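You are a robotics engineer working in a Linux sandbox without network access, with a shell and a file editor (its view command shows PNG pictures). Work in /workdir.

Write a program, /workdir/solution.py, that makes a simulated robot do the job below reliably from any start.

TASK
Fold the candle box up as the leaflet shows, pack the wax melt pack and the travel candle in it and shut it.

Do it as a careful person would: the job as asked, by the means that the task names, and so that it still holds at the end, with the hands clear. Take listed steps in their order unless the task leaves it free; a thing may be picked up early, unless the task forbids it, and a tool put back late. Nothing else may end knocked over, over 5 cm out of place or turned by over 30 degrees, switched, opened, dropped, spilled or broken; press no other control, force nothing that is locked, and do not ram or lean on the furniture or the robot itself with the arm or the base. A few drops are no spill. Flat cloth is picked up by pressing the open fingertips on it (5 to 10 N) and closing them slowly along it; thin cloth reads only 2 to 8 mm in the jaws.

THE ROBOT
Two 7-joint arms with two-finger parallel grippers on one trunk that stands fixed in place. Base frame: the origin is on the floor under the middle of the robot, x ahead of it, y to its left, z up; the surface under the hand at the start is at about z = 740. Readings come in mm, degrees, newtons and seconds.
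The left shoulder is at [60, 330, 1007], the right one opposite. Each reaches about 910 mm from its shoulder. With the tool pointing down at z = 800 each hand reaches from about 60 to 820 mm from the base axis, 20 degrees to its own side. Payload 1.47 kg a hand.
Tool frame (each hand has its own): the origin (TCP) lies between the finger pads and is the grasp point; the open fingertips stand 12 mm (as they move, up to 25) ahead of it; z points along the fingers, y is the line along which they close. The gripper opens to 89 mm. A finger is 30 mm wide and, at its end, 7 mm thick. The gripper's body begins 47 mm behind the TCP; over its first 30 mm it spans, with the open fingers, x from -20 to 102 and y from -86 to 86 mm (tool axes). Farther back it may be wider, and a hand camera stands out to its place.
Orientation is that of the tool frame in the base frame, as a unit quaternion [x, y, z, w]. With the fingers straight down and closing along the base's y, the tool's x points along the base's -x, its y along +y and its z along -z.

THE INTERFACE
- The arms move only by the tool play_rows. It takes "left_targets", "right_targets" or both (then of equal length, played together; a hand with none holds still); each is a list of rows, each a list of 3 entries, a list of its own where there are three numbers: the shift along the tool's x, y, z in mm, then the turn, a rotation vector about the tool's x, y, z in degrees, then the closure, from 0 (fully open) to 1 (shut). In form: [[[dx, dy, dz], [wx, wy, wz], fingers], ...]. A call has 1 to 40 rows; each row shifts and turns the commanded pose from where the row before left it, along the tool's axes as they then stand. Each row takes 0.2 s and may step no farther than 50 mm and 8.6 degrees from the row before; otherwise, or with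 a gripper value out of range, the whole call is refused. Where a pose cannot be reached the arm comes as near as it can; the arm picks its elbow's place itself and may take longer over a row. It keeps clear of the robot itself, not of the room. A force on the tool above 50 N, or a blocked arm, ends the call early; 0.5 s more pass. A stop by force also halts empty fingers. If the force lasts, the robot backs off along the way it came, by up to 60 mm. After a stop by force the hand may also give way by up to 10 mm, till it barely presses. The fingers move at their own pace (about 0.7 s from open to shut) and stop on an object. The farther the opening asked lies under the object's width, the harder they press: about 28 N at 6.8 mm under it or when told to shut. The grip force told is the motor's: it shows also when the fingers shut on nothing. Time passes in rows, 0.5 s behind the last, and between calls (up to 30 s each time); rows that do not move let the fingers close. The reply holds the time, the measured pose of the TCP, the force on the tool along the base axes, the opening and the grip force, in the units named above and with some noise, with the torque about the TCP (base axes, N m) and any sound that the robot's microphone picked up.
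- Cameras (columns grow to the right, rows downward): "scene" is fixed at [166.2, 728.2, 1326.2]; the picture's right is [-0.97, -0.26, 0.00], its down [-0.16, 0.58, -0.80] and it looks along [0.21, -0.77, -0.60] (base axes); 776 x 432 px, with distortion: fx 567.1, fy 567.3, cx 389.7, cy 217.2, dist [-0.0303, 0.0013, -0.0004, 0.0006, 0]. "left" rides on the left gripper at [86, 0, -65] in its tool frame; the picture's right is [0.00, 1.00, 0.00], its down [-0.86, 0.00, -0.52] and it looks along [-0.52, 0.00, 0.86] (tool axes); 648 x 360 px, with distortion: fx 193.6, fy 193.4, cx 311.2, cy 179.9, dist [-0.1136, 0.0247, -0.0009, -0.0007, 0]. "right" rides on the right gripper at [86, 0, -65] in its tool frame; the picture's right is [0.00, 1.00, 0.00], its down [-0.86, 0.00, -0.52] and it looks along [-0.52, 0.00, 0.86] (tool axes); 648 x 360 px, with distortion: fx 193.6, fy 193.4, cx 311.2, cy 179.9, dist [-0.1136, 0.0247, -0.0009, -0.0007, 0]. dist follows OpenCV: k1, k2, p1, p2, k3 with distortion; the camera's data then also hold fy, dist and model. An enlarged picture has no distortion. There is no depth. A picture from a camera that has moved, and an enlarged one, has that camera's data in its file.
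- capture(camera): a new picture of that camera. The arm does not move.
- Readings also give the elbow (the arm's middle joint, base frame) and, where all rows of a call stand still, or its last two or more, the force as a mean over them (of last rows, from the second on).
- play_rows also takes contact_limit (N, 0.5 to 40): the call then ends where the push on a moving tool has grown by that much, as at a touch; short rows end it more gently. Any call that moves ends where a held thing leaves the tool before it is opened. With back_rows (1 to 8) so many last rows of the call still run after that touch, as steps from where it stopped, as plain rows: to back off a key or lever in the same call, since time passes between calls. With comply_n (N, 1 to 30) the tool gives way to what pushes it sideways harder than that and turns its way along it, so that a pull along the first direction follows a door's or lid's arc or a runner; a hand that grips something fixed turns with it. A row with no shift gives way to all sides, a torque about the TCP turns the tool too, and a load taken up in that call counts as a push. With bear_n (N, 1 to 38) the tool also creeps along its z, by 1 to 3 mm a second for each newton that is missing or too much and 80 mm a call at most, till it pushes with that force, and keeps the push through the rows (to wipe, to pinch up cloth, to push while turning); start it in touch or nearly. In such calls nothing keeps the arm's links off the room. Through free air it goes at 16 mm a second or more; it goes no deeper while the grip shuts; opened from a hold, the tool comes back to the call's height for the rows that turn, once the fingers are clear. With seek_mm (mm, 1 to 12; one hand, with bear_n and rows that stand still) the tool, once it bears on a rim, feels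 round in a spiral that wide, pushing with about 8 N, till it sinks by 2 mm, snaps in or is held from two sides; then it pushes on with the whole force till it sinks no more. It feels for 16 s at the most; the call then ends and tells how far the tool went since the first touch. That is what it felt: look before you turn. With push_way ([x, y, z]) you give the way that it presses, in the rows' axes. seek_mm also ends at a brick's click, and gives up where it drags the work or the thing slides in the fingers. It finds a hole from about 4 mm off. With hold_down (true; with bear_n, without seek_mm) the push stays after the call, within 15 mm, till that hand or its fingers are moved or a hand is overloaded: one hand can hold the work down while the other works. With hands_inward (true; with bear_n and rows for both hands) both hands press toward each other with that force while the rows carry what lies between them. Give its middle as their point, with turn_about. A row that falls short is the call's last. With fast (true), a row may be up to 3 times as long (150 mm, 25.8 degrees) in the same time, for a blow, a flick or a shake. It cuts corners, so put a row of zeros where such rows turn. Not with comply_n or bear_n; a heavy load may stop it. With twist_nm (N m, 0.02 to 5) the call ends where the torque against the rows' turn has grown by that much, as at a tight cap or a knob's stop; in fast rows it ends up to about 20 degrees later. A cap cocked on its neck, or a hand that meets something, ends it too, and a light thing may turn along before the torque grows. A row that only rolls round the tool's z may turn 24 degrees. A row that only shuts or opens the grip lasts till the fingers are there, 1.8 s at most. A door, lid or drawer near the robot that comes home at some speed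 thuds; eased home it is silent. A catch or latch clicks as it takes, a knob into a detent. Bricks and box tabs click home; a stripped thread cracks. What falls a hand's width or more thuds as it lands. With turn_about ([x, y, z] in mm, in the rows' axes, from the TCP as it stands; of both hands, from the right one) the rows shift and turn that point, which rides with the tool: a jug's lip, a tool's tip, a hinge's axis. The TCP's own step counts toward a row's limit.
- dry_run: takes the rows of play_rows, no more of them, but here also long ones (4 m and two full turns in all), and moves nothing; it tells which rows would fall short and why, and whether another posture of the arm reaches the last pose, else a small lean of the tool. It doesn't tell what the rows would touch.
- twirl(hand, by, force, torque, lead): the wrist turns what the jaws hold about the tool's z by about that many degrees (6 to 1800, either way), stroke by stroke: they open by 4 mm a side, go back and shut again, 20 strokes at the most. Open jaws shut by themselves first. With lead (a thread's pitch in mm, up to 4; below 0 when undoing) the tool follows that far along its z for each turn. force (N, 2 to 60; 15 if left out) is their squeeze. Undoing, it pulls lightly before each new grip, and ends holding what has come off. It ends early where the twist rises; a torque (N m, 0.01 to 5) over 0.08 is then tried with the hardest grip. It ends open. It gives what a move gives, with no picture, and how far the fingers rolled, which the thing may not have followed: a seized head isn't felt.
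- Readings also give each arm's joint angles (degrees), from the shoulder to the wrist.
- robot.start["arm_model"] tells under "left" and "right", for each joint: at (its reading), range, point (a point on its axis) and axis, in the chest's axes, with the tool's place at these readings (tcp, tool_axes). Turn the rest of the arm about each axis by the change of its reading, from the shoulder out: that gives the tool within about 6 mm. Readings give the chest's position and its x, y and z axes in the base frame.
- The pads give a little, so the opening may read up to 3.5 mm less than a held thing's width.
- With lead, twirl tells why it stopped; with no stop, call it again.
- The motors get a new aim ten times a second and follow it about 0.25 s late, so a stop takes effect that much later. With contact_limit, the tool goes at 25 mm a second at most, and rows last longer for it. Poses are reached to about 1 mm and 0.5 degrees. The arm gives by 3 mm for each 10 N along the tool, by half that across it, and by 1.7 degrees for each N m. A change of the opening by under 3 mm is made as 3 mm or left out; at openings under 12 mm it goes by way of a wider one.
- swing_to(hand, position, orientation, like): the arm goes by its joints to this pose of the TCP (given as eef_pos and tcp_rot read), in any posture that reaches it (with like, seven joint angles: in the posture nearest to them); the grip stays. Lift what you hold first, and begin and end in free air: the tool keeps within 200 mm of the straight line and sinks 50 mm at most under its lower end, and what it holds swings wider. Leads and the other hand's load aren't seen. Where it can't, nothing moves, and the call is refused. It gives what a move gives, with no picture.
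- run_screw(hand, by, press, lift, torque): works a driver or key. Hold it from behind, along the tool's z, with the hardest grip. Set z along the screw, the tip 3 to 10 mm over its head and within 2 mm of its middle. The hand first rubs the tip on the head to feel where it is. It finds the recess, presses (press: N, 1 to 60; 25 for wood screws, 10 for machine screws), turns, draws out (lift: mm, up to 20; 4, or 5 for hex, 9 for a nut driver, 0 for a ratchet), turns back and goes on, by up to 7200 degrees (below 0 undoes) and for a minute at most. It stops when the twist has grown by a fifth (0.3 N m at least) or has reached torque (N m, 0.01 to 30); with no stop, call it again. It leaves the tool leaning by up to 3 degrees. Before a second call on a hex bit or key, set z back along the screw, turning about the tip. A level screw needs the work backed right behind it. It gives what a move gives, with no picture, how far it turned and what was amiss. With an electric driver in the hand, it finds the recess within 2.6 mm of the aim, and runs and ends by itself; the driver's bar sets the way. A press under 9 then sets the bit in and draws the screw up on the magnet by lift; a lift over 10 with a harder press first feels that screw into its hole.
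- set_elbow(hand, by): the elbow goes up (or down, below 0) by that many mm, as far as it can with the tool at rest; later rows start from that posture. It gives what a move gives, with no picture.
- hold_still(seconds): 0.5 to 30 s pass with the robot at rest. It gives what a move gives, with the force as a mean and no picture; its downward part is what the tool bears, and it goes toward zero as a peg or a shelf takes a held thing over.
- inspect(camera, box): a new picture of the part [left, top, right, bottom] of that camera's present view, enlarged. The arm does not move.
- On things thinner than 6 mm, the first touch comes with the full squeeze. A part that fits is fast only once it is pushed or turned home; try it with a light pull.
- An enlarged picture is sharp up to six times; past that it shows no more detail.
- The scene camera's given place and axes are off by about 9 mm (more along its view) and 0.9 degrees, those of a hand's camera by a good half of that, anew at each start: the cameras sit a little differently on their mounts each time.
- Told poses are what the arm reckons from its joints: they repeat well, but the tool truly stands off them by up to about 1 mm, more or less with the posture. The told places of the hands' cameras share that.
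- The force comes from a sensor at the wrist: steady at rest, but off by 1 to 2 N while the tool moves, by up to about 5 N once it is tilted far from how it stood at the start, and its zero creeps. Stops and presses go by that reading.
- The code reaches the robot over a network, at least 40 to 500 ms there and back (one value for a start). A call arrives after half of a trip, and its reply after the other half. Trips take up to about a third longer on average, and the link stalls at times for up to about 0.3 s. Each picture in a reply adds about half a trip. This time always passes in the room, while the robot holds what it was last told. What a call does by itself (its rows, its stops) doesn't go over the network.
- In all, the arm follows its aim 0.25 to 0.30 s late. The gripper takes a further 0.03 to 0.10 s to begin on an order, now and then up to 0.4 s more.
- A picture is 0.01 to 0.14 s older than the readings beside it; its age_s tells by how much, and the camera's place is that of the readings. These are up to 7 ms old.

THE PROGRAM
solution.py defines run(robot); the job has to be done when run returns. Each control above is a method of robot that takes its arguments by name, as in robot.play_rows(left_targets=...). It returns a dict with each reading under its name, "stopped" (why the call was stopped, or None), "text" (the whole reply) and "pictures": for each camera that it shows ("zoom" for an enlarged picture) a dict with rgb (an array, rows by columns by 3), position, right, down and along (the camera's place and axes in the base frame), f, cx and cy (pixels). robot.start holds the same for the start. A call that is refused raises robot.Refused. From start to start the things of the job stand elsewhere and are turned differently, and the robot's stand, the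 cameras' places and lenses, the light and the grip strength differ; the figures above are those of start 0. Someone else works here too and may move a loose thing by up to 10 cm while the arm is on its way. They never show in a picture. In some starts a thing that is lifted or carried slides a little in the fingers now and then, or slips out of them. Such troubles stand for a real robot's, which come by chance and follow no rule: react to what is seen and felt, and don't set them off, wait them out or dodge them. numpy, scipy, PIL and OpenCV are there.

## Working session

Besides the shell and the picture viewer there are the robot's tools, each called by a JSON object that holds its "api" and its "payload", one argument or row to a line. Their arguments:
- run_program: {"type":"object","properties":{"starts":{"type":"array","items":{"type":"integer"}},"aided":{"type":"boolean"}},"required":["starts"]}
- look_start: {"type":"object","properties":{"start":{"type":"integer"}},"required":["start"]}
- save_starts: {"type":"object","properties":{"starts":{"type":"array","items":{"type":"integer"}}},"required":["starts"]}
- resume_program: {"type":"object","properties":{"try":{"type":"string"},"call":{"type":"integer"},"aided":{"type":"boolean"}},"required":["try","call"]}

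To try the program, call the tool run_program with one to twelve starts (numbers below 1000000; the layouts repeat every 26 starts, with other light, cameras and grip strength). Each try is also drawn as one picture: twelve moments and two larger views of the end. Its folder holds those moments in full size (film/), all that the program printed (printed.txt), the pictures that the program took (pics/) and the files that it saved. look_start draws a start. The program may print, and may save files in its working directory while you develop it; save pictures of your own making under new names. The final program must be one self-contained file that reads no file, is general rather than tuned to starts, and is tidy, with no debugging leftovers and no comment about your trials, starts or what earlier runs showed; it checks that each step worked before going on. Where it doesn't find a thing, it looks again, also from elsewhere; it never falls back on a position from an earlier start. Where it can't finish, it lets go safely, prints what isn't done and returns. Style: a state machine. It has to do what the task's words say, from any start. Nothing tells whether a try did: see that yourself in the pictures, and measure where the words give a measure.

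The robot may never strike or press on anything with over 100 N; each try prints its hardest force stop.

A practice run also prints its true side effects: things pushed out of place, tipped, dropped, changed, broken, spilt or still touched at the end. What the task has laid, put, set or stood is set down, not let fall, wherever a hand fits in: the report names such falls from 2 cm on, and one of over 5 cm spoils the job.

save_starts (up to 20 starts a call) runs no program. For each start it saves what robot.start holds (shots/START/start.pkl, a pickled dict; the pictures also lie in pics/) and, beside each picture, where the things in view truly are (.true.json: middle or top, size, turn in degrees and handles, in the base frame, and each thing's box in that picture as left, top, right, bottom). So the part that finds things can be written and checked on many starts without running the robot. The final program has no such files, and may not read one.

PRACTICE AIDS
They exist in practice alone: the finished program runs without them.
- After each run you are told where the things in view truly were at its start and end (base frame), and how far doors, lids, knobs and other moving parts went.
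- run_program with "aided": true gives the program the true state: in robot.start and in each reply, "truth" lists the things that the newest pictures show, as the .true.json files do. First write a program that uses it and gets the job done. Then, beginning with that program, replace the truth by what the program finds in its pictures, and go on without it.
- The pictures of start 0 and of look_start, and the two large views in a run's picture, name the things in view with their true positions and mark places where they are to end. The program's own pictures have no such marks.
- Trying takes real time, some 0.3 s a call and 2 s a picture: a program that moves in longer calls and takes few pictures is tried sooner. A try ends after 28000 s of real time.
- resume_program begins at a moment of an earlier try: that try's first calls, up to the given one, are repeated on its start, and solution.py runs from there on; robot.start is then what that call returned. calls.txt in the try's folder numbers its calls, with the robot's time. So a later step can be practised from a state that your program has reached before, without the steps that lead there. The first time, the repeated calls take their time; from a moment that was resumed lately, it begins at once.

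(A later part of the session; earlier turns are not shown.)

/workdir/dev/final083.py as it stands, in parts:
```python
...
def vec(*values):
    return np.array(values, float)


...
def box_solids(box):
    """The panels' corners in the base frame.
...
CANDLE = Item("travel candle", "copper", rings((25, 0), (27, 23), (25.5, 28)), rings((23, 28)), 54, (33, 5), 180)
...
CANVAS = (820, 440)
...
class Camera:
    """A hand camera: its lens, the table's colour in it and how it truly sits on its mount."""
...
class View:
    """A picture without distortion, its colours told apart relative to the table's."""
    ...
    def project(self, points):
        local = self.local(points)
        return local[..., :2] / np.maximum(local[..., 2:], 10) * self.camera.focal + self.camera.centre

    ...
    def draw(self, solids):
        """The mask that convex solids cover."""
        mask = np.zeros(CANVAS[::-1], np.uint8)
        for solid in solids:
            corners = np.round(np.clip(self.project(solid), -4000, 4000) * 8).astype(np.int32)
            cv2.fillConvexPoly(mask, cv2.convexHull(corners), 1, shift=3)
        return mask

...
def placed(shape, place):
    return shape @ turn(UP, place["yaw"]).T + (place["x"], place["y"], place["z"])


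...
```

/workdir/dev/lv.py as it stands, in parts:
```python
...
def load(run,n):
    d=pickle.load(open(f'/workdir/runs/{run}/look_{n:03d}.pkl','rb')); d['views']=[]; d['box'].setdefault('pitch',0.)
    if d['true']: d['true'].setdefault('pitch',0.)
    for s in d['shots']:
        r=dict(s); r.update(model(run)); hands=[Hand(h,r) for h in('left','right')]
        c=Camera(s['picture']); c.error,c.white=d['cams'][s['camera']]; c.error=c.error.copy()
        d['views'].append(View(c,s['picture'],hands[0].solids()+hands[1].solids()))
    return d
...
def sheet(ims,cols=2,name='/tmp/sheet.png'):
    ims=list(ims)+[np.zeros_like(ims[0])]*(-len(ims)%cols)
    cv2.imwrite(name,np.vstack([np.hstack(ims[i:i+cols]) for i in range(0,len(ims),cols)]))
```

```bash
cd /workdir; cat dev/exp_draw.py; for s in 56 82 54 77; do echo "=== 071 $s"; sed -n '/START/,$p' runs/071_start$s/log.txt | cut -c1-175 | head -40; done
```

```text
import json
def start_number(s):
    p = s.robot.start['pictures']; key = np.concatenate([np.array(p[c]['rgb']).mean((0, 1)) for c in ('left', 'right', 'scene')])
    m = json.load(open('/workdir/dev/startkeys.json')); return int(min(m, key=lambda n: np.abs(m[n] - key).sum()))
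def corners(s, tag=''):
    t, b = s.truth.get('yellow t-shirt'), s.true_box()
    if t and b:
        keep = s.box; s.box = b
        s.log('    c', tag, *[s.to_box(vec(*c)).round().astype(int) for c in t['own_corners'][1:3]], 'K', s.tip(s.left).round().astype(int), 'F', s.tip(s.right).round().astype(int)); s.box = keep
def draw(s):
    if isinstance(s, Rehearsal): return Job.free_blank(s)
    n = start_number(s); v = (n // 26 - 2) % 4; s.log('START', n, 'variant', v); t0 = time.time()
    left, right = s.hands; end = s.end_of(left); wall, caught = partial(s.near_wall, -end), s.to_box(s.snag)
    def over_cloth(height, width): return s.way(caught + height * UP, tool(90 * end, 12, 90 * end), width)
    s.approach({left: over_cloth(120, 60), right: wall(100, 30)})
    s.locate(); caught = s.to_box(s.snag)
    s.move(right, *(wall(z, 30) for z in (100, 70, 45, 30, 10))); s.pinch(right, right.aim)
    s.move(left, over_cloth(45, 60)); s.move(left, over_cloth(5, 60), contact_limit=6, step=4)
    height = s.tip(left)[2]
    s.move(left, *(over_cloth(height - sink, width) for sink, width in enumerate(np.linspace(48, 0, 4))))
    s.move(left, over_cloth(height + 6, 0), step=2); s.fresh = {}; corners(s, 'pinched')
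    line = s.along(*unit(caught - (FLOOR_X, 0, 0))); gone = most = 0; pressed = False
    while gone < 190 and time.time() - t0 < 2000:
        f = right.force @ line; most = max(most, f)
        if f > 36 or left.width < .8: break
        if v == 1 and f > 6 and gone > 55 and not pressed:
            pressed = True; s.bear(left, 22, -UP, stay=True); corners(s, 'pressed')
        step = 20 if f < 3 else 11; gone += step
        s.move(right, right.shifted(-step * line), step=8); corners(s, gone)
    s.log('MOST', most)
    s.play({left: [left.shifted(width=50)] * 2, right: [right.shifted(width=30)] * 2}); s.rise(100, left, right); corners(s, 'end')
    return 'done'
_free = Dev.free_blank
Dev.free_blank = lambda s: draw(s) if s.layout in (2, 4, 25) else _free(s)
=== 071 56
START 56 variant 0
#49 t106 K 
#50 t114 F 
 loc9 0.86 [-0.3 -0.7 -0.2] 
#53 t117 F 
#54 t119 F w2.8 LS=80 
#55 t120 K w2.8 
#56 t124 K w2.8 K[-0.7 -0.2 -2.6]@[38 238 9] -shirt[439 433 764] tee[0 8 2 0] stopped in row 10 (left hand): the force on the tool changed by as much as was asked; the command
#57 t126 K F[2.5 0.1 -0.3]@[69 9 12] w3.7 K[-4.8 -0.3 -9.7]@[39 238 8] w6.0 -shirt[443 433 764] tee[1 35 9 0] box[-1 -2 1 -2 0] 
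#58 t128 K F[2.4 0.4 -0.3]@[70 9 11] w3.2 K[-2.9 -0.3 0.5]@[41 238 14] w5.5 box[-1 -2 1 -2 0] 
 c pinched [65 238 1] [62 218 1] K [50 238 14] F [71 9 11]
#59 t129 F F[3.1 -5 -0.2]@[73 -6 14] w3.7 K[-3.6 4.9 0 ]@[41 234 13] w5.5 tee[1 32 14 0] box[2 -17 2 -2 1] 
 c 20 [65 249 1] [68 217 1] K [48 250 13] F [71 9 14]
#60 t130 F F[3.8 -9.1 -0.2]@[74 -14 15] w3.7 K[-3.7 8.6 0.4]@[41 232 13] w5.5 LS=78 BW=-0 tee[1 32 24 0] box[3 -24 3 -2 1] 
 c 31 [63 254 1] [68 215 1] K [47 255 13] F [71 8 15]
#61 t132 F F[4.2 -13.6 -0.2]@[76 -21 16] w3.7 K[-4.8 12.8 0.6]@[42 230 12] w5.5 -shirt[442 429 764] tee[1 31 31 0] box[5 -31 4 -1 2] 
 c 42 [59 260 1] [63 216 2] K [41 260 12] F [71 10 16]
#62 t133 F F[5.1 -17.9 -0.2]@[77 -29 18] w3.7 K[-5.6 17.7 0.2]@[43 226 12] w5.5 tee[1 31 39 0] box[7 -40 5 -1 2] 
 c 53 [58 265 1] [63 216 3] K [41 265 12] F [71 9 18]
#63 t134 F F[5.6 -21.9 -0.5]@[79 -37 19] w3.7 K[-6 21.2 0.4]@[44 224 12] w5.3 tee[1 31 47 0] box[8 -47 6 -1 3] 
 c 64 [59 269 1] [65 215 5] K [41 270 12] F [72 9 19]
#64 t136 F F[6.1 -25.4 0 ]@[79 -45 20] w3.7 K[-6.6 24.8 -0.2]@[44 221 12] w5.3 FL=-2 BW=-3 LID=-2 -shirt[442 424 764] tee[1 32 55 0] box[8 -53 9 -1 4] 
 c 75 [58 273 1] [65 214 6] K [40 273 12] F [71 7 20]
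#65 t137 F F[6.4 -25.4 -0.2]@[81 -55 20] w3.9 K[-6.8 25.5 -0.1]@[44 221 12] w5.3 box[9 -55 8 -1 5] 
 c 86 [57 274 1] [64 214 6] K [40 275 12] F [71 -2 20]
#66 t138 F F[6.4 -26.2 -0.8]@[81 -66 20] w3.9 K[-6.9 25.9 -0.2]@[44 221 12] w5.3 WT=2 box[9 -56 8 -1 5] 
 c 97 [57 275 1] [64 215 6] K [40 276 12] F [72 -11 20]
#67 t140 F F[6.5 -26.2 -0.7]@[83 -77 20] w3.9 K[-6.8 26 -0.1]@[44 221 12] w5.3 box[10 -56 8 -1 5] 
 c 108 [56 274 1] [63 215 6] K [39 276 12] F [72 -23 20]
#68 t141 F F[6.5 -26.4 -1.1]@[83 -88 21] w3.9 K[-6.8 26 0.1]@[44 221 12] w5.3 box[10 -56 8 -2 5] 
 c 119 [61 273 1] [67 213 6] K [43 275 12] F [72 -35 21]
#69 t142 F F[6 -26.2 -1.5]@[84 -99 20] w3.9 K[-6.7 26.2 0.2]@[44 221 12] w5.3 box[10 -56 8 -2 5] 
 c 130 [61 273 1] [66 213 6] K [43 275 12] F [72 -46 20]
#70 t144 F F[4.9 -25.7 -1.2]@[86 -111 20] w3.7 K[-5.9 25.9 -0.2]@[44 221 12] w5.3 LFE=4 box[12 -57 8 -2 5] 
 c 141 [59 275 1] [64 214 7] K [41 277 12] F [72 -57 20]
#71 t145 F F[4.1 -23.9 -1.4]@[88 -123 19] w3.7 K[-4.6 23.5 0.3]@[42 223 12] w5.3 LFE=6 RFE=3 BW=-5 box[13 -60 9 -4 6] 
 c 152 [66 277 1] [66 213 9] K [49 280 12] F [71 -68 19]
#72 t146 F F[3 -22.5 0.3]@[91 -135 18] w2.8 K[-3.8 21.7 0.1]@[42 224 12] w5.3 box[15 -59 10 -5 6] 
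 c 163 [67 276 1] [67 213 9] K [51 279 12] F [69 -82 18]
#73 t148 F F[3.6 -22.9 0.2]@[92 -146 18] w3.2 K[-4.1 22.6 0.4]@[42 223 12] w5.3 box[16 -60 9 -5 6] 
=== 071 82
START 82 variant 1
#49 t97 K 
#50 t98 Kswing 
#51 t100 K 
#52 t109 F 
 loc9 0.88 [0.5 0.1 0.2] 
#55 t112 F 
#56 t113 F w2.8 LS=78 box[-1 -3 1 0 0] 
#57 t114 K w2.8 box[-1 -3 1 0 0] 
#58 t117 K w2.8 K[0.4 -0.2 -2.8]@[38 235 9] -shirt[437 433 764] tee[0 6 3 0] box[-1 -3 1 0 0] stopped in row 10 (left hand): the force on the tool changed by as much as was as
#59 t120 K F[2.7 -0.1 0.2]@[69 10 12] w3.6 K[-4.7 0.4 -10.6]@[40 235 9] w7.2 LID=-0 BW=-0 -shirt[442 432 764] tee[1 27 11 0] box[-2 -6 2 -2 1] 
#60 t121 K F[2.1 0.8 0 ]@[69 9 12] w3.2 K[-2.3 -0.9 -1.2]@[40 234 13] w6.0 box[-2 -6 1 -2 0] 
 c pinched [67 234 1] [58 215 1] K [50 239 13] F [71 13 12]
#61 t123 F F[2.3 -4.6 -0.4]@[73 -6 13] w3.2 K[-2.7 4.1 -0.2]@[41 232 13] w6.0 tee[1 26 18 0] box[2 -20 2 -1 1] 
 c 20 [61 247 2] [59 216 1] K [43 251 13] F [71 13 13]
#62 t124 F F[2.4 -8.1 -0.1]@[75 -14 15] w3.2 K[-3 7.7 -0.5]@[41 230 13] w6.0 tee[1 26 27 0] box[4 -28 3 -1 1] 
 c 31 [60 253 1] [61 215 1] K [42 257 13] F [71 13 15]
#63 t125 F F[3.5 -12.2 0 ]@[76 -22 16] w3.2 K[-3.6 11.8 -0.1]@[42 227 12] w6.0 LS=77 -shirt[442 428 764] tee[1 25 35 0] box[5 -36 4 -1 2] 
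 c 42 [61 258 1] [62 215 2] K [42 263 12] F [71 13 16]
#64 t126 F F[3.9 -15.3 -0.4]@[78 -30 17] w3.2 K[-4.4 14.6 -0.3]@[43 225 12] w6.0 tee[1 25 44 0] box[7 -44 5 -1 2] 
 c 53 [60 264 1] [61 215 4] K [41 269 12] F [71 13 17]
#65 t128 F F[4.6 -18.5 -0.3]@[79 -39 18] w3.2 K[-5.3 18.1 -0.4]@[43 224 11] w5.2 tee[1 26 52 0] box[9 -52 6 -1 3] 
 c 64 [58 270 1] [62 215 5] K [39 275 11] F [71 12 18]
#66 t129 Kbear F[4.6 -18.8 0 ]@[79 -39 18] w3.2 K[-6.6 18.9 -7.8]@[43 224 8] w5.2 box[9 -53 6 -1 3] 
#67 t132 Kbear F[5.3 -19.5 0.1]@[79 -39 18] w3.6 K[-11.4 20.3 -22 ]@[42 224 7] w5.2 BW=-2 box[9 -53 6 -1 3] 
 c pressed [57 271 1] [61 216 3] K [38 277 7] F [71 13 18]
#68 t133 F F[6.6 -26.5 0.6]@[80 -45 20] w3.6 K[-10.6 22.2 -21.8]@[41 223 7] w5.2 BW=-4 LID=-2 -shirt[442 424 763] box[9 -56 9 -1 4] 
 c 75 [58 274 1] [61 216 5] K [37 279 7] F [72 10 20]
#69 t134 F F[6.6 -26.6 0.5]@[81 -56 21] w3.6 K[-10.2 21.8 -21.1]@[41 223 7] w5.2 box[10 -56 9 -1 4] 
 c 86 [57 274 1] [59 216 5] K [36 278 7] F [71 -1 21]
#70 t135 F F[6.6 -26.6 0.5]@[82 -66 20] w4.0 K[-10.2 21.8 -21.7]@[41 222 7] w5.2 box[10 -56 8 -1 5] 
 c 97 [56 273 1] [59 216 5] K [36 278 7] F [72 -11 20]
#71 t136 F F[6.7 -26.8 0.2]@[84 -77 21] w4.0 K[-9.9 22.5 -22.5]@[41 222 7] w5.2 box[11 -56 8 -2 5] 
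 c 108 [59 272 1] [61 215 5] K [40 277 7] F [72 -24 21]
#72 t138 F F[6.4 -26.5 -0.3]@[85 -88 20] w4.0 K[-9.8 22.8 -22.2]@[41 222 7] w5.2 box[11 -57 7 -2 5] 
 c 119 [59 273 1] [61 216 5] K [40 278 7] F [73 -33 20]
#73 t139 F F[6.6 -26.7 -1.3]@[86 -99 21] w4.0 K[-9.3 22.9 -20.7]@[41 222 7] w5.2 box[12 -57 7 -2 5] 
 c 130 [58 273 1] [60 215 4] K [39 278 7] F [73 -44 21]
#74 t140 F F[5.7 -26.5 -1 ]@[88 -110 20] w4.0 K[-8.5 23.3 -20.9]@[41 222 7] w5.2 LFE=4 FL=-2 box[13 -58 7 -3 5] 
 c 141 [62 273 1] [62 215 5] K [43 278 7] F [72 -56 20]
=== 071 54
START 54 variant 0
#52 t117 K -shirt[380 328 765] tee[35 25 11 1] box[0 -2 3 0 1] 
#53 t121 F box[0 -2 3 0 1] 
#54 t125 Fswing box[0 -2 3 0 1] 
#55 t126 F box[0 -2 3 0 1] 
 loc9 0.72 [-0 0.9 -0.3] 
#58 t129 F box[0 -1 3 0 1] 
#59 t131 F w2.7 LS=80 box[1 -1 2 0 1] 
#60 t132 K w2.7 box[1 -1 2 0 1] 
#61 t135 K w3.1 K[0.5 -0.5 -3.4]@[-37 219 15] LS=84 FL=2 LID=-0 BW=-2 -shirt[379 326 761] tee[34 15 1 1] box[1 -1 7 0 4] stopped in row 10 (left hand): the force on the tool c
#62 t138 K F[-1.8 2.5 0.4]@[72 9 11] w3.1 K[4 -1.7 -8.9]@[-40 219 15] w7.6 FL=-0 tee[34 10 1 1] box[2 0 5 1 3] 
#63 t140 K w3.1 K[1.5 -0.1 -1.5]@[-36 220 20] w7.1 LS=82 BW=0 box[1 0 4 1 2] 
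 c pinched [-28 227 4] [-41 201 1] K [-42 219 20] F [70 11 12]
#64 t142 F w3.1 w6.7 LS=80 tee[34 19 14 1] box[9 -18 2 0 1] 
 c 20 [-31 237 5] [-40 207 1] K [-46 238 20] F [70 10 11]
#65 t143 F w3.1 w6.7 tee[34 24 34 1] box[18 -35 2 0 1] 
 c 40 [-27 248 5] [-39 207 1] K [-55 255 20] F [70 10 12]
#66 t145 F F[1.1 -3.5 0.4]@[97 -42 12] w3.1 K[0.1 3.2 -0.2]@[-36 219 20] w6.7 tee[34 24 53 1] box[27 -52 3 1 1] 
 c 60 [-42 264 6] [-38 208 1] K [-69 269 20] F [70 11 12]
#67 t146 F F[1.5 -4.8 0.4]@[101 -52 12] w3.1 K[-0.4 4.6 0.1]@[-36 218 20] w6.7 rq[43 4 4 153 -20 15 139] -shirt[379 322 762] tee[34 24 62 1] box[32 -61 3 1 2] 
 c 71 [-45 274 6] [-39 210 1] K [-73 277 20] F [70 10 12]
#68 t148 F F[2.4 -6.7 0.1]@[105 -61 13] w3.1 K[-1.2 6.6 -0.1]@[-35 217 20] w6.7 rq[42 2 4 155 -20 14 138] tee[34 25 69 1] box[35 -69 3 2 2] 
 c 82 [-52 281 6] [-46 209 1] K [-81 283 20] F [70 11 13]
#69 t149 F F[4.5 -11 0.3]@[108 -68 15] w3.1 K[-3.1 10.6 0.1]@[-35 216 19] w6.7 rq[42 1 4 157 -19 13 137] LS=78 tee[34 26 76 1] box[38 -75 5 2 2] 
 c 93 [-55 286 6] [-47 209 2] K [-84 288 19] F [70 10 15]
#70 t150 F F[6.6 -16.1 -0.2]@[111 -75 16] w3.1 K[-5.9 16 0.4]@[-33 214 20] w6.7 rq[41 0 3 159 -19 12 135] -shirt[377 318 762] tee[33 26 82 1] box[41 -82 6 3 3] 
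 c 104 [-62 291 5] [-49 210 3] K [-90 291 20] F [70 11 16]
#71 t152 F F[8.9 -21.1 -0.4]@[114 -82 17] w3.6 K[-7.9 20.4 0.4]@[-32 212 20] w6.7 rq[41 -2 3 160 -18 11 133] LS=77 box[43 -88 7 3 3] 
 c 115 [-62 295 5] [-46 213 3] K [-91 295 20] F [71 10 17]
#72 t153 F F[11.5 -27 -0.6]@[116 -89 20] w3.6 K[-10.8 25.8 0.5]@[-31 209 20] w6.7 rq[40 -3 2 162 -18 10 132] BW=-3 -shirt[377 312 762] tee[34 31 92 2] box[45 -93 8 4 5] 
 c 126 [-69 297 5] [-49 213 4] K [-97 296 20] F [70 9 20]
#73 t154 F F[1.2 -1.6 0.4]@[131 -114 12] w3.1 K[-0.5 1.5 -0.1]@[-36 219 20] w6.1 rq[39 -5 1 164 -19 12 133] LS=80 BW=-0 -shirt[378 304 760] tee[34 26 111 6] box[62 -122 3 0 2]
 c 137 [-74 333 7] [-56 221 1] K [-99 341 20] F [70 8 12]
#74 t156 F w2.7 w6.1 rq[38 -8 0 168 -19 12 130] -shirt[379 296 759] tee[34 25 131 14] box[70 -140 3 0 2] 
 c 157 [-83 352 7] [-55 221 1] K [-107 359 20] F [70 8 12]
#75 t158 F F[1.2 -1.2 -0.1]@[149 -151 12] w2.7 w6.1 rq[37 -10 -2 170 -19 11 127] -shirt[381 286 759] tee[31 26 151 25] box[79 -158 3 0 2] 
 c 177 [-92 369 6] [-56 221 1] K [-116 377 20] F [70 8 12]
#76 t159 F w2.7 w6.1 rq[36 -14 -4 173 -19 11 124] -shirt[384 276 758] tee[29 25 172 41] box[88 -177 3 0 2] 
 c 197 [-101 387 5] [-56 221 1] K [-126 395 20] F [69 8 12]
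MOST 29.302494801079195
=== 071 77
START 77 variant 0
#50 t101 K box[0 0 3 1 1] 
#51 t103 Kswing box[0 0 3 1 1] 
#52 t105 K -shirt[372 318 762] tee[93 31 27 0] box[0 0 3 1 1] 
#53 t112 F box[0 0 3 1 1] 
 loc9 0.73 [0.8 -0.7 -0.2] 
#56 t115 F box[-1 1 3 1 1] 
#57 t116 F w2.7 LS=80 box[0 3 2 0 1] 
#58 t118 K w2.7 box[0 3 1 0 1] 
#59 t120 K w2.7 K[0.4 -0.5 -3 ]@[-88 211 18] RW=3 FL=4 LID=0 BW=0 -shirt[372 318 758] box[0 3 3 0 2] stopped in row 9 (left hand): the force on the tool changed by as much as 
#60 t123 K F[-1.4 1.2 -0.1]@[72 9 12] w2.7 K[2.2 -0.6 -3.5]@[-88 212 15] w8.4 RW=0 tee[99 29 25 0] box[0 3 1 1 1] 
#61 t125 K w2.7 w8.1 FL=2 BW=2 box[0 3 1 1 1] 
 c pinched [-50 221 12] [-70 188 9] K [-89 208 22] F [71 8 12]
#62 t126 F F[1 -1.1 -0.5]@[82 -7 12] w2.7 w8.1 tee[100 43 39 0] box[12 -13 2 0 1] 
 c 20 [-47 221 13] [-67 188 9] K [-97 225 23] F [71 6 12]
#63 t128 F F[3.4 -3.1 -0.1]@[93 -22 13] w3.3 K[-2.6 2.7 0.3]@[-85 211 22] w8.4 -shirt[370 314 759] tee[103 59 55 0] box[22 -30 2 0 1] 
 c 40 [-48 221 11] [-67 188 5] K [-106 241 22] F [71 7 13]
#64 t129 F F[3.1 -2.7 -0.2]@[100 -31 13] w3.3 K[-2.1 2.4 0.2]@[-86 211 23] w7.5 rq[17 2 33 156 -22 14 138] tee[102 70 67 1] box[29 -38 2 0 1] 
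 c 51 [-47 221 13] [-65 187 4] K [-114 250 23] F [71 7 13]
#65 t130 F F[4.8 -5.1 -0.4]@[106 -38 14] w3.3 K[-3.8 4.3 0.4]@[-85 210 22] w7.5 rq[16 0 33 158 -19 13 135] -shirt[367 309 759] tee[104 77 76 1] box[34 -46 3 0 1] 
 c 62 [-49 221 14] [-65 187 5] K [-118 257 22] F [71 7 14]
#66 t131 F F[6.7 -6.8 -0.4]@[110 -46 15] w3.3 K[-5.9 6.3 0.4]@[-84 209 22] w7.5 rq[17 -2 33 160 -14 12 131] LS=79 tee[109 85 84 1] box[39 -54 4 0 2] 
 c 73 [-50 221 14] [-70 184 6] K [-122 264 22] F [71 7 15]
#67 t133 F F[2.3 -2.1 -0.4]@[120 -58 13] w3.3 K[-1.9 1.4 -0.4]@[-86 211 23] w3.6 rq[17 -4 32 162 -11 12 128] -shirt[364 297 757] tee[112 100 100 2] box[49 -65 2 0 1] 
 c 84 [-50 220 8] [-68 184 1] K [-134 277 23] F [71 7 13]
#68 t134 F F[5.1 -4 -0.2]@[125 -66 14] w3.3 K[-3.9 3.4 -0.3]@[-85 210 23] w3.6 rq[19 -6 31 164 -7 12 124] -shirt[363 292 757] tee[115 108 109 2] box[54 -74 3 -1 1] 
 c 95 [-49 222 9] [-67 185 1] K [-133 288 23] F [71 7 14]
#69 t135 F F[6.7 -6.4 -0.1]@[129 -73 16] w3.3 K[-6.1 5.3 -0.3]@[-84 210 22] w3.6 rq[20 -8 30 166 -3 11 121] BW=1 -shirt[362 287 757] tee[120 117 116 4] box[58 -81 4 -1 2] 
 c 106 [-50 220 10] [-68 185 2] K [-136 294 22] F [71 6 16]
#70 t136 F F[9.4 -8.9 -0.4]@[133 -81 17] w3.6 K[-8.4 8.2 -0.4]@[-83 209 22] w3.6 rq[22 -9 28 168 0 10 118] -shirt[361 282 756] tee[126 124 125 4] box[63 -89 5 -1 2] 
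 c 117 [-52 220 11] [-69 185 3] K [-139 301 22] F [71 7 17]
#71 t137 F F[12.3 -12.6 -0.6]@[138 -88 18] w3.9 K[-11.4 11.8 -0.4]@[-81 207 22] w3.6 rq[24 -11 26 170 3 10 115] LS=77 -shirt[360 275 756] tee[135 131 133 5] box[66 -97 6 -2 3]
 c 128 [-51 222 13] [-67 185 4] K [-136 310 22] F [72 7 18]
#72 t138 F F[1.2 -1.1 0 ]@[154 -102 12] w3.3 w3.3 rq[26 -13 23 172 5 11 111] LS=80 -shirt[361 271 756] tee[135 80 156 8] box[82 -109 2 0 1] 
 c 139 [-129 268 39] [-66 185 1] K [-168 321 24] F [72 6 12]
#73 t140 F F[1.4 -1.2 0.2]@[165 -118 13] w2.7 w3.3 rq[28 -16 19 175 7 11 107] -shirt[362 264 755] tee[129 83 175 17] box[95 -126 2 0 1] 
 c 159 [-142 278 32] [-66 186 1] K [-180 338 24] F [71 7 13]
#74 t141 F F[1.2 -1.3 -0.1]@[177 -135 14] w2.7 w3.3 rq[30 -20 16 178 9 12 103] -shirt[363 257 755] tee[123 85 194 31] box[106 -141 2 0 1] 
 c 179 [-148 295 35] [-66 186 1] K [-191 353 24] F [71 6 14]
#75 t142 F F[1.2 -1.3 0.1]@[189 -151 13] w2.7 w3.3 rq[26 -24 22 181 23 14 92] -shirt[365 248 755] tee[113 83 216 56] box[118 -158 2 0 1] 
```

```bash
cd /workdir
cat > dev/items.py <<'E'
"item views of dev runs + unaided pictures"
import sys; sys.path.insert(0,'/workdir/dev')
from lv import *
import json
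def unaided(run,*names):
    st=pickle.load(open('/workdir/shots/0/start.pkl','rb')); views=[]
    def pic(name):
        p=json.load(open(f'/workdir/runs/{run}/pics/{name}.json')); p['rgb']=cv2.imread(f'/workdir/runs/{run}/pics/{name}.png')[...,::-1]; return p
    for name in names:
        cam=name.split('_')[1]; c=Camera(pic('000_'+cam)); View(c,pic('000_'+cam),[])
        views.append(View(c,pic(name),[]))
    return views
def masks(v):
    im=np.clip(v.rgb*190,0,255).astype(np.uint8)[...,::-1].copy(); m=im.copy()//3
    m[v.card]=(40,80,120); m[v.bare]=(128,128,128); m[v.colours['mint']]=(0,255,0); m[v.colours['copper']]=(0,0,255); return im,m
def crop(v,p,ims,r=50,k=3):
    c=v.project(vec(*p)).round().astype(int); x=np.clip(c[0]-r,0,CANVAS[0]-2*r); y=np.clip(c[1]-r,0,CANVAS[1]-2*r)
    return [cv2.resize(i[y:y+2*r,x:x+2*r],None,fx=k,fy=k,interpolation=cv2.INTER_NEAREST) for i in ims]
E
python - <<'E'
import sys; sys.path.insert(0,'/workdir/dev')
from items import *
t=[]
for run,name,p in(('083_start247','315_left',(340,110,760)),('083_start247','345_left',(340,110,760)),('083_start227','301_left',(341,64,770)),('083_start227','302_right',(341,64,770)),('083_start227','306_left',(341,64,770)),('083_start227','307_right',(341,64,770))):
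    v,=unaided(run,name); t+=crop(v,p,masks(v),40,4); print(v.camera.white)
sheet(t,4)
v,=unaided('083_start247','315_left'); c=v.project(vec(340,110,770)).round().astype(int)
raw=v.rgb*v.camera.white-2
print(raw[c[1],c[0]-40:c[0]].round())
E
```

```text
[169.2 172.1 167.1]
[169.2 172.1 167.1]
[187.  182.3 171.2]
[192.2 188.6 177.5]
[187.  182.3 171.2]
[192.2 188.6 177.5]
[[ 92.  81.  66.]
 [ 92.  80.  66.]
 [ 89.  77.  63.]
 [ 87.  75.  61.]
 [ 86.  75.  60.]
 [ 88.  76.  62.]
 [ 90.  78.  63.]
 [ 90.  78.  63.]
 [ 90.  77.  63.]
 [ 89.  77.  63.]
 [ 91.  78.  63.]
 [ 94.  81.  65.]
 [ 97.  83.  68.]
 [ 98.  83.  68.]
 [ 97.  82.  67.]
 [ 95.  81.  66.]
 [ 92.  80.  64.]
 [ 91.  79.  63.]
 [ 92.  79.  64.]
 [ 93.  80.  65.]
 [ 95.  79.  64.]
 [ 98.  78.  61.]
 [108.  81.  62.]
 [135.  95.  74.]
 [176. 123. 101.]
 [211. 154. 130.]
 [231. 179. 156.]
 [238. 198. 179.]
 [239. 212. 199.]
 [238. 222. 213.]
 [235. 227. 221.]
 [234. 230. 224.]
 [233. 232. 225.]
 [233. 232. 224.]
 [232. 230. 223.]
 [231. 229. 223.]
 [232. 229. 224.]
 [232. 229. 224.]
 [231. 229. 223.]
 [231. 229. 222.]]
```

View /tmp/sheet.png

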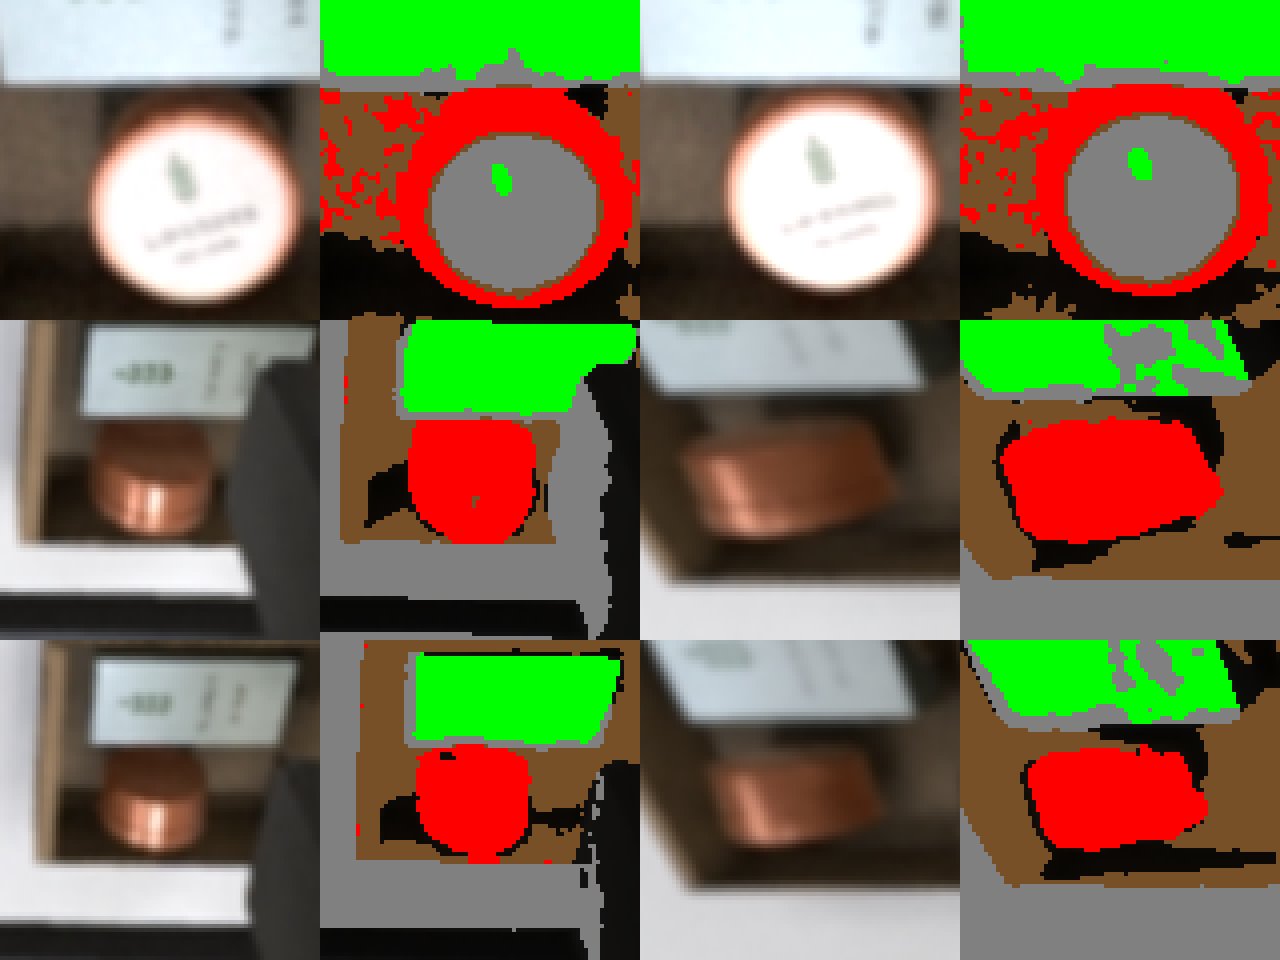

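```bash
cd /workdir; cat > dev/itemstats.py <<'E'
import sys; sys.path.insert(0,'/workdir/dev')
from items import *
rows=[]
for d in sorted(glob.glob('/workdir/runs/0[678]*_start*')):
    run=os.path.basename(d)
    if int(run[:3])<63: continue
    for f in sorted(glob.glob(d+'/look_*.pkl')):
        n=int(f[-7:-4])
        if n<14 and n not in(1,2): continue
        L=pickle.load(open(f,'rb'))
        if L['state'] not in('pack_candle','survey') or not L['true']: continue
        try: L=load(run,n)
        except Exception as e: continue
        t=L['truth'].get('travel candle')
        if not t: continue
        place=dict(x=t['centre'][0],y=t['centre'][1],z=t['centre'][2]-14,yaw=0)
        if place['z']>750: continue
        for v in L['views']:
            r,g,b=np.log(v.rgb).transpose(2,0,1); ruddy,warm=r-g,g-b
            inner=v.draw([placed(CANDLE.shape,place)])>0; ring=inner&(v.draw([placed(CANDLE.label,place)])==0)&v.seen
            far=cv2.dilate(np.uint8(inner),np.ones((11,11)))==0
            card=(v.draw(box_solids(L['true']))>0)&far&v.seen&(ruddy>.05)&(g>-1.8)
            if ring.sum()<50 or card.sum()<300: continue
            rows.append((run,n,L['state'],place['z'],np.c_[ruddy[ring],warm[ring],g[ring]][::max(1,ring.sum()//400)],np.c_[ruddy[card],warm[card],g[card]][::max(1,card.sum()//1500)]))
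pickle.dump(rows,open('/tmp/itemstats.pkl','wb')); print(len(rows))
E
time python dev/itemstats.py; python - <<'E'
import pickle,numpy as np,cv2
rows=pickle.load(open('/tmp/itemstats.pkl','rb'))
A=np.vstack([r[4] for r in rows]);B=np.vstack([r[5] for r in rows])
im=np.zeros((600,700,3),np.uint8)
for P,ch in((A,2),(B,1)):
    H,_,_=np.histogram2d(P[:,0],P[:,1],(600,700),((-.1,1.1),(-.2,1.2))); H=cv2.GaussianBlur(H,(0,0),1.5); im[...,ch]=np.clip(np.log1p(H*3)*55,0,255)[::-1]
px=lambda w,r:(int((w+.2)*500),int((1.1-r)*500))
for w in np.arange(0,1.2,.1): cv2.line(im,px(w,-.1),px(w,1.1),(60,60,60)); cv2.line(im,px(-.2,w),px(1.2,w),(60,60,60))
cv2.polylines(im,[np.array([px(w,max(.11,.85*w+.02)) for w in np.arange(.04,1,.01)])],False,(255,255,0))
cv2.imwrite('/tmp/sheet.png',im)
for name,f in(('now',lambda r,w,g:r>np.maximum(.11,.85*w+.02)),('b',lambda r,w,g:r>np.maximum(.12,.85*w+.05)),('c',lambda r,w,g:r>np.maximum(.11,.7*w+.09)),('d',lambda r,w,g:r>np.maximum(.11,1.0*w+.02)),('e',lambda r,w,g:r>.5*w+.08-.06*np.minimum(g,0)),('f',lambda r,w,g:r>.8*w+.05-.02*g)):
    a=np.array([(f(*r[4].T)&(r[4][:,1]>.04)).mean() for r in rows]);b=np.array([(f(*r[5].T)&(r[5][:,1]>.04)).mean() for r in rows])
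    print(name,np.percentile(a,(1,5,25,50)).round(2),np.percentile(b,(50,90,97,99.5)).round(3))
E
```

```text
Traceback (most recent call last):
  File "/workdir/dev/itemstats.py", line 22, in <module>
    card=(v.draw(box_solids(L['true']))>0)&far&v.seen&(ruddy>.05)&(g>-1.8)
                 ~~~~~~~~~~^^^^^^^^^^^
  File "<string>", line 564, in box_solids
  File "<string>", line 555, in box_axes
KeyError: 'mirror'

real	0m0.359s
user	0m0.525s
sys	0m0.036s
Traceback (most recent call last):
  File "<stdin>", line 2, in <module>
FileNotFoundError: [Errno 2] No such file or directory: '/tmp/itemstats.pkl'
```

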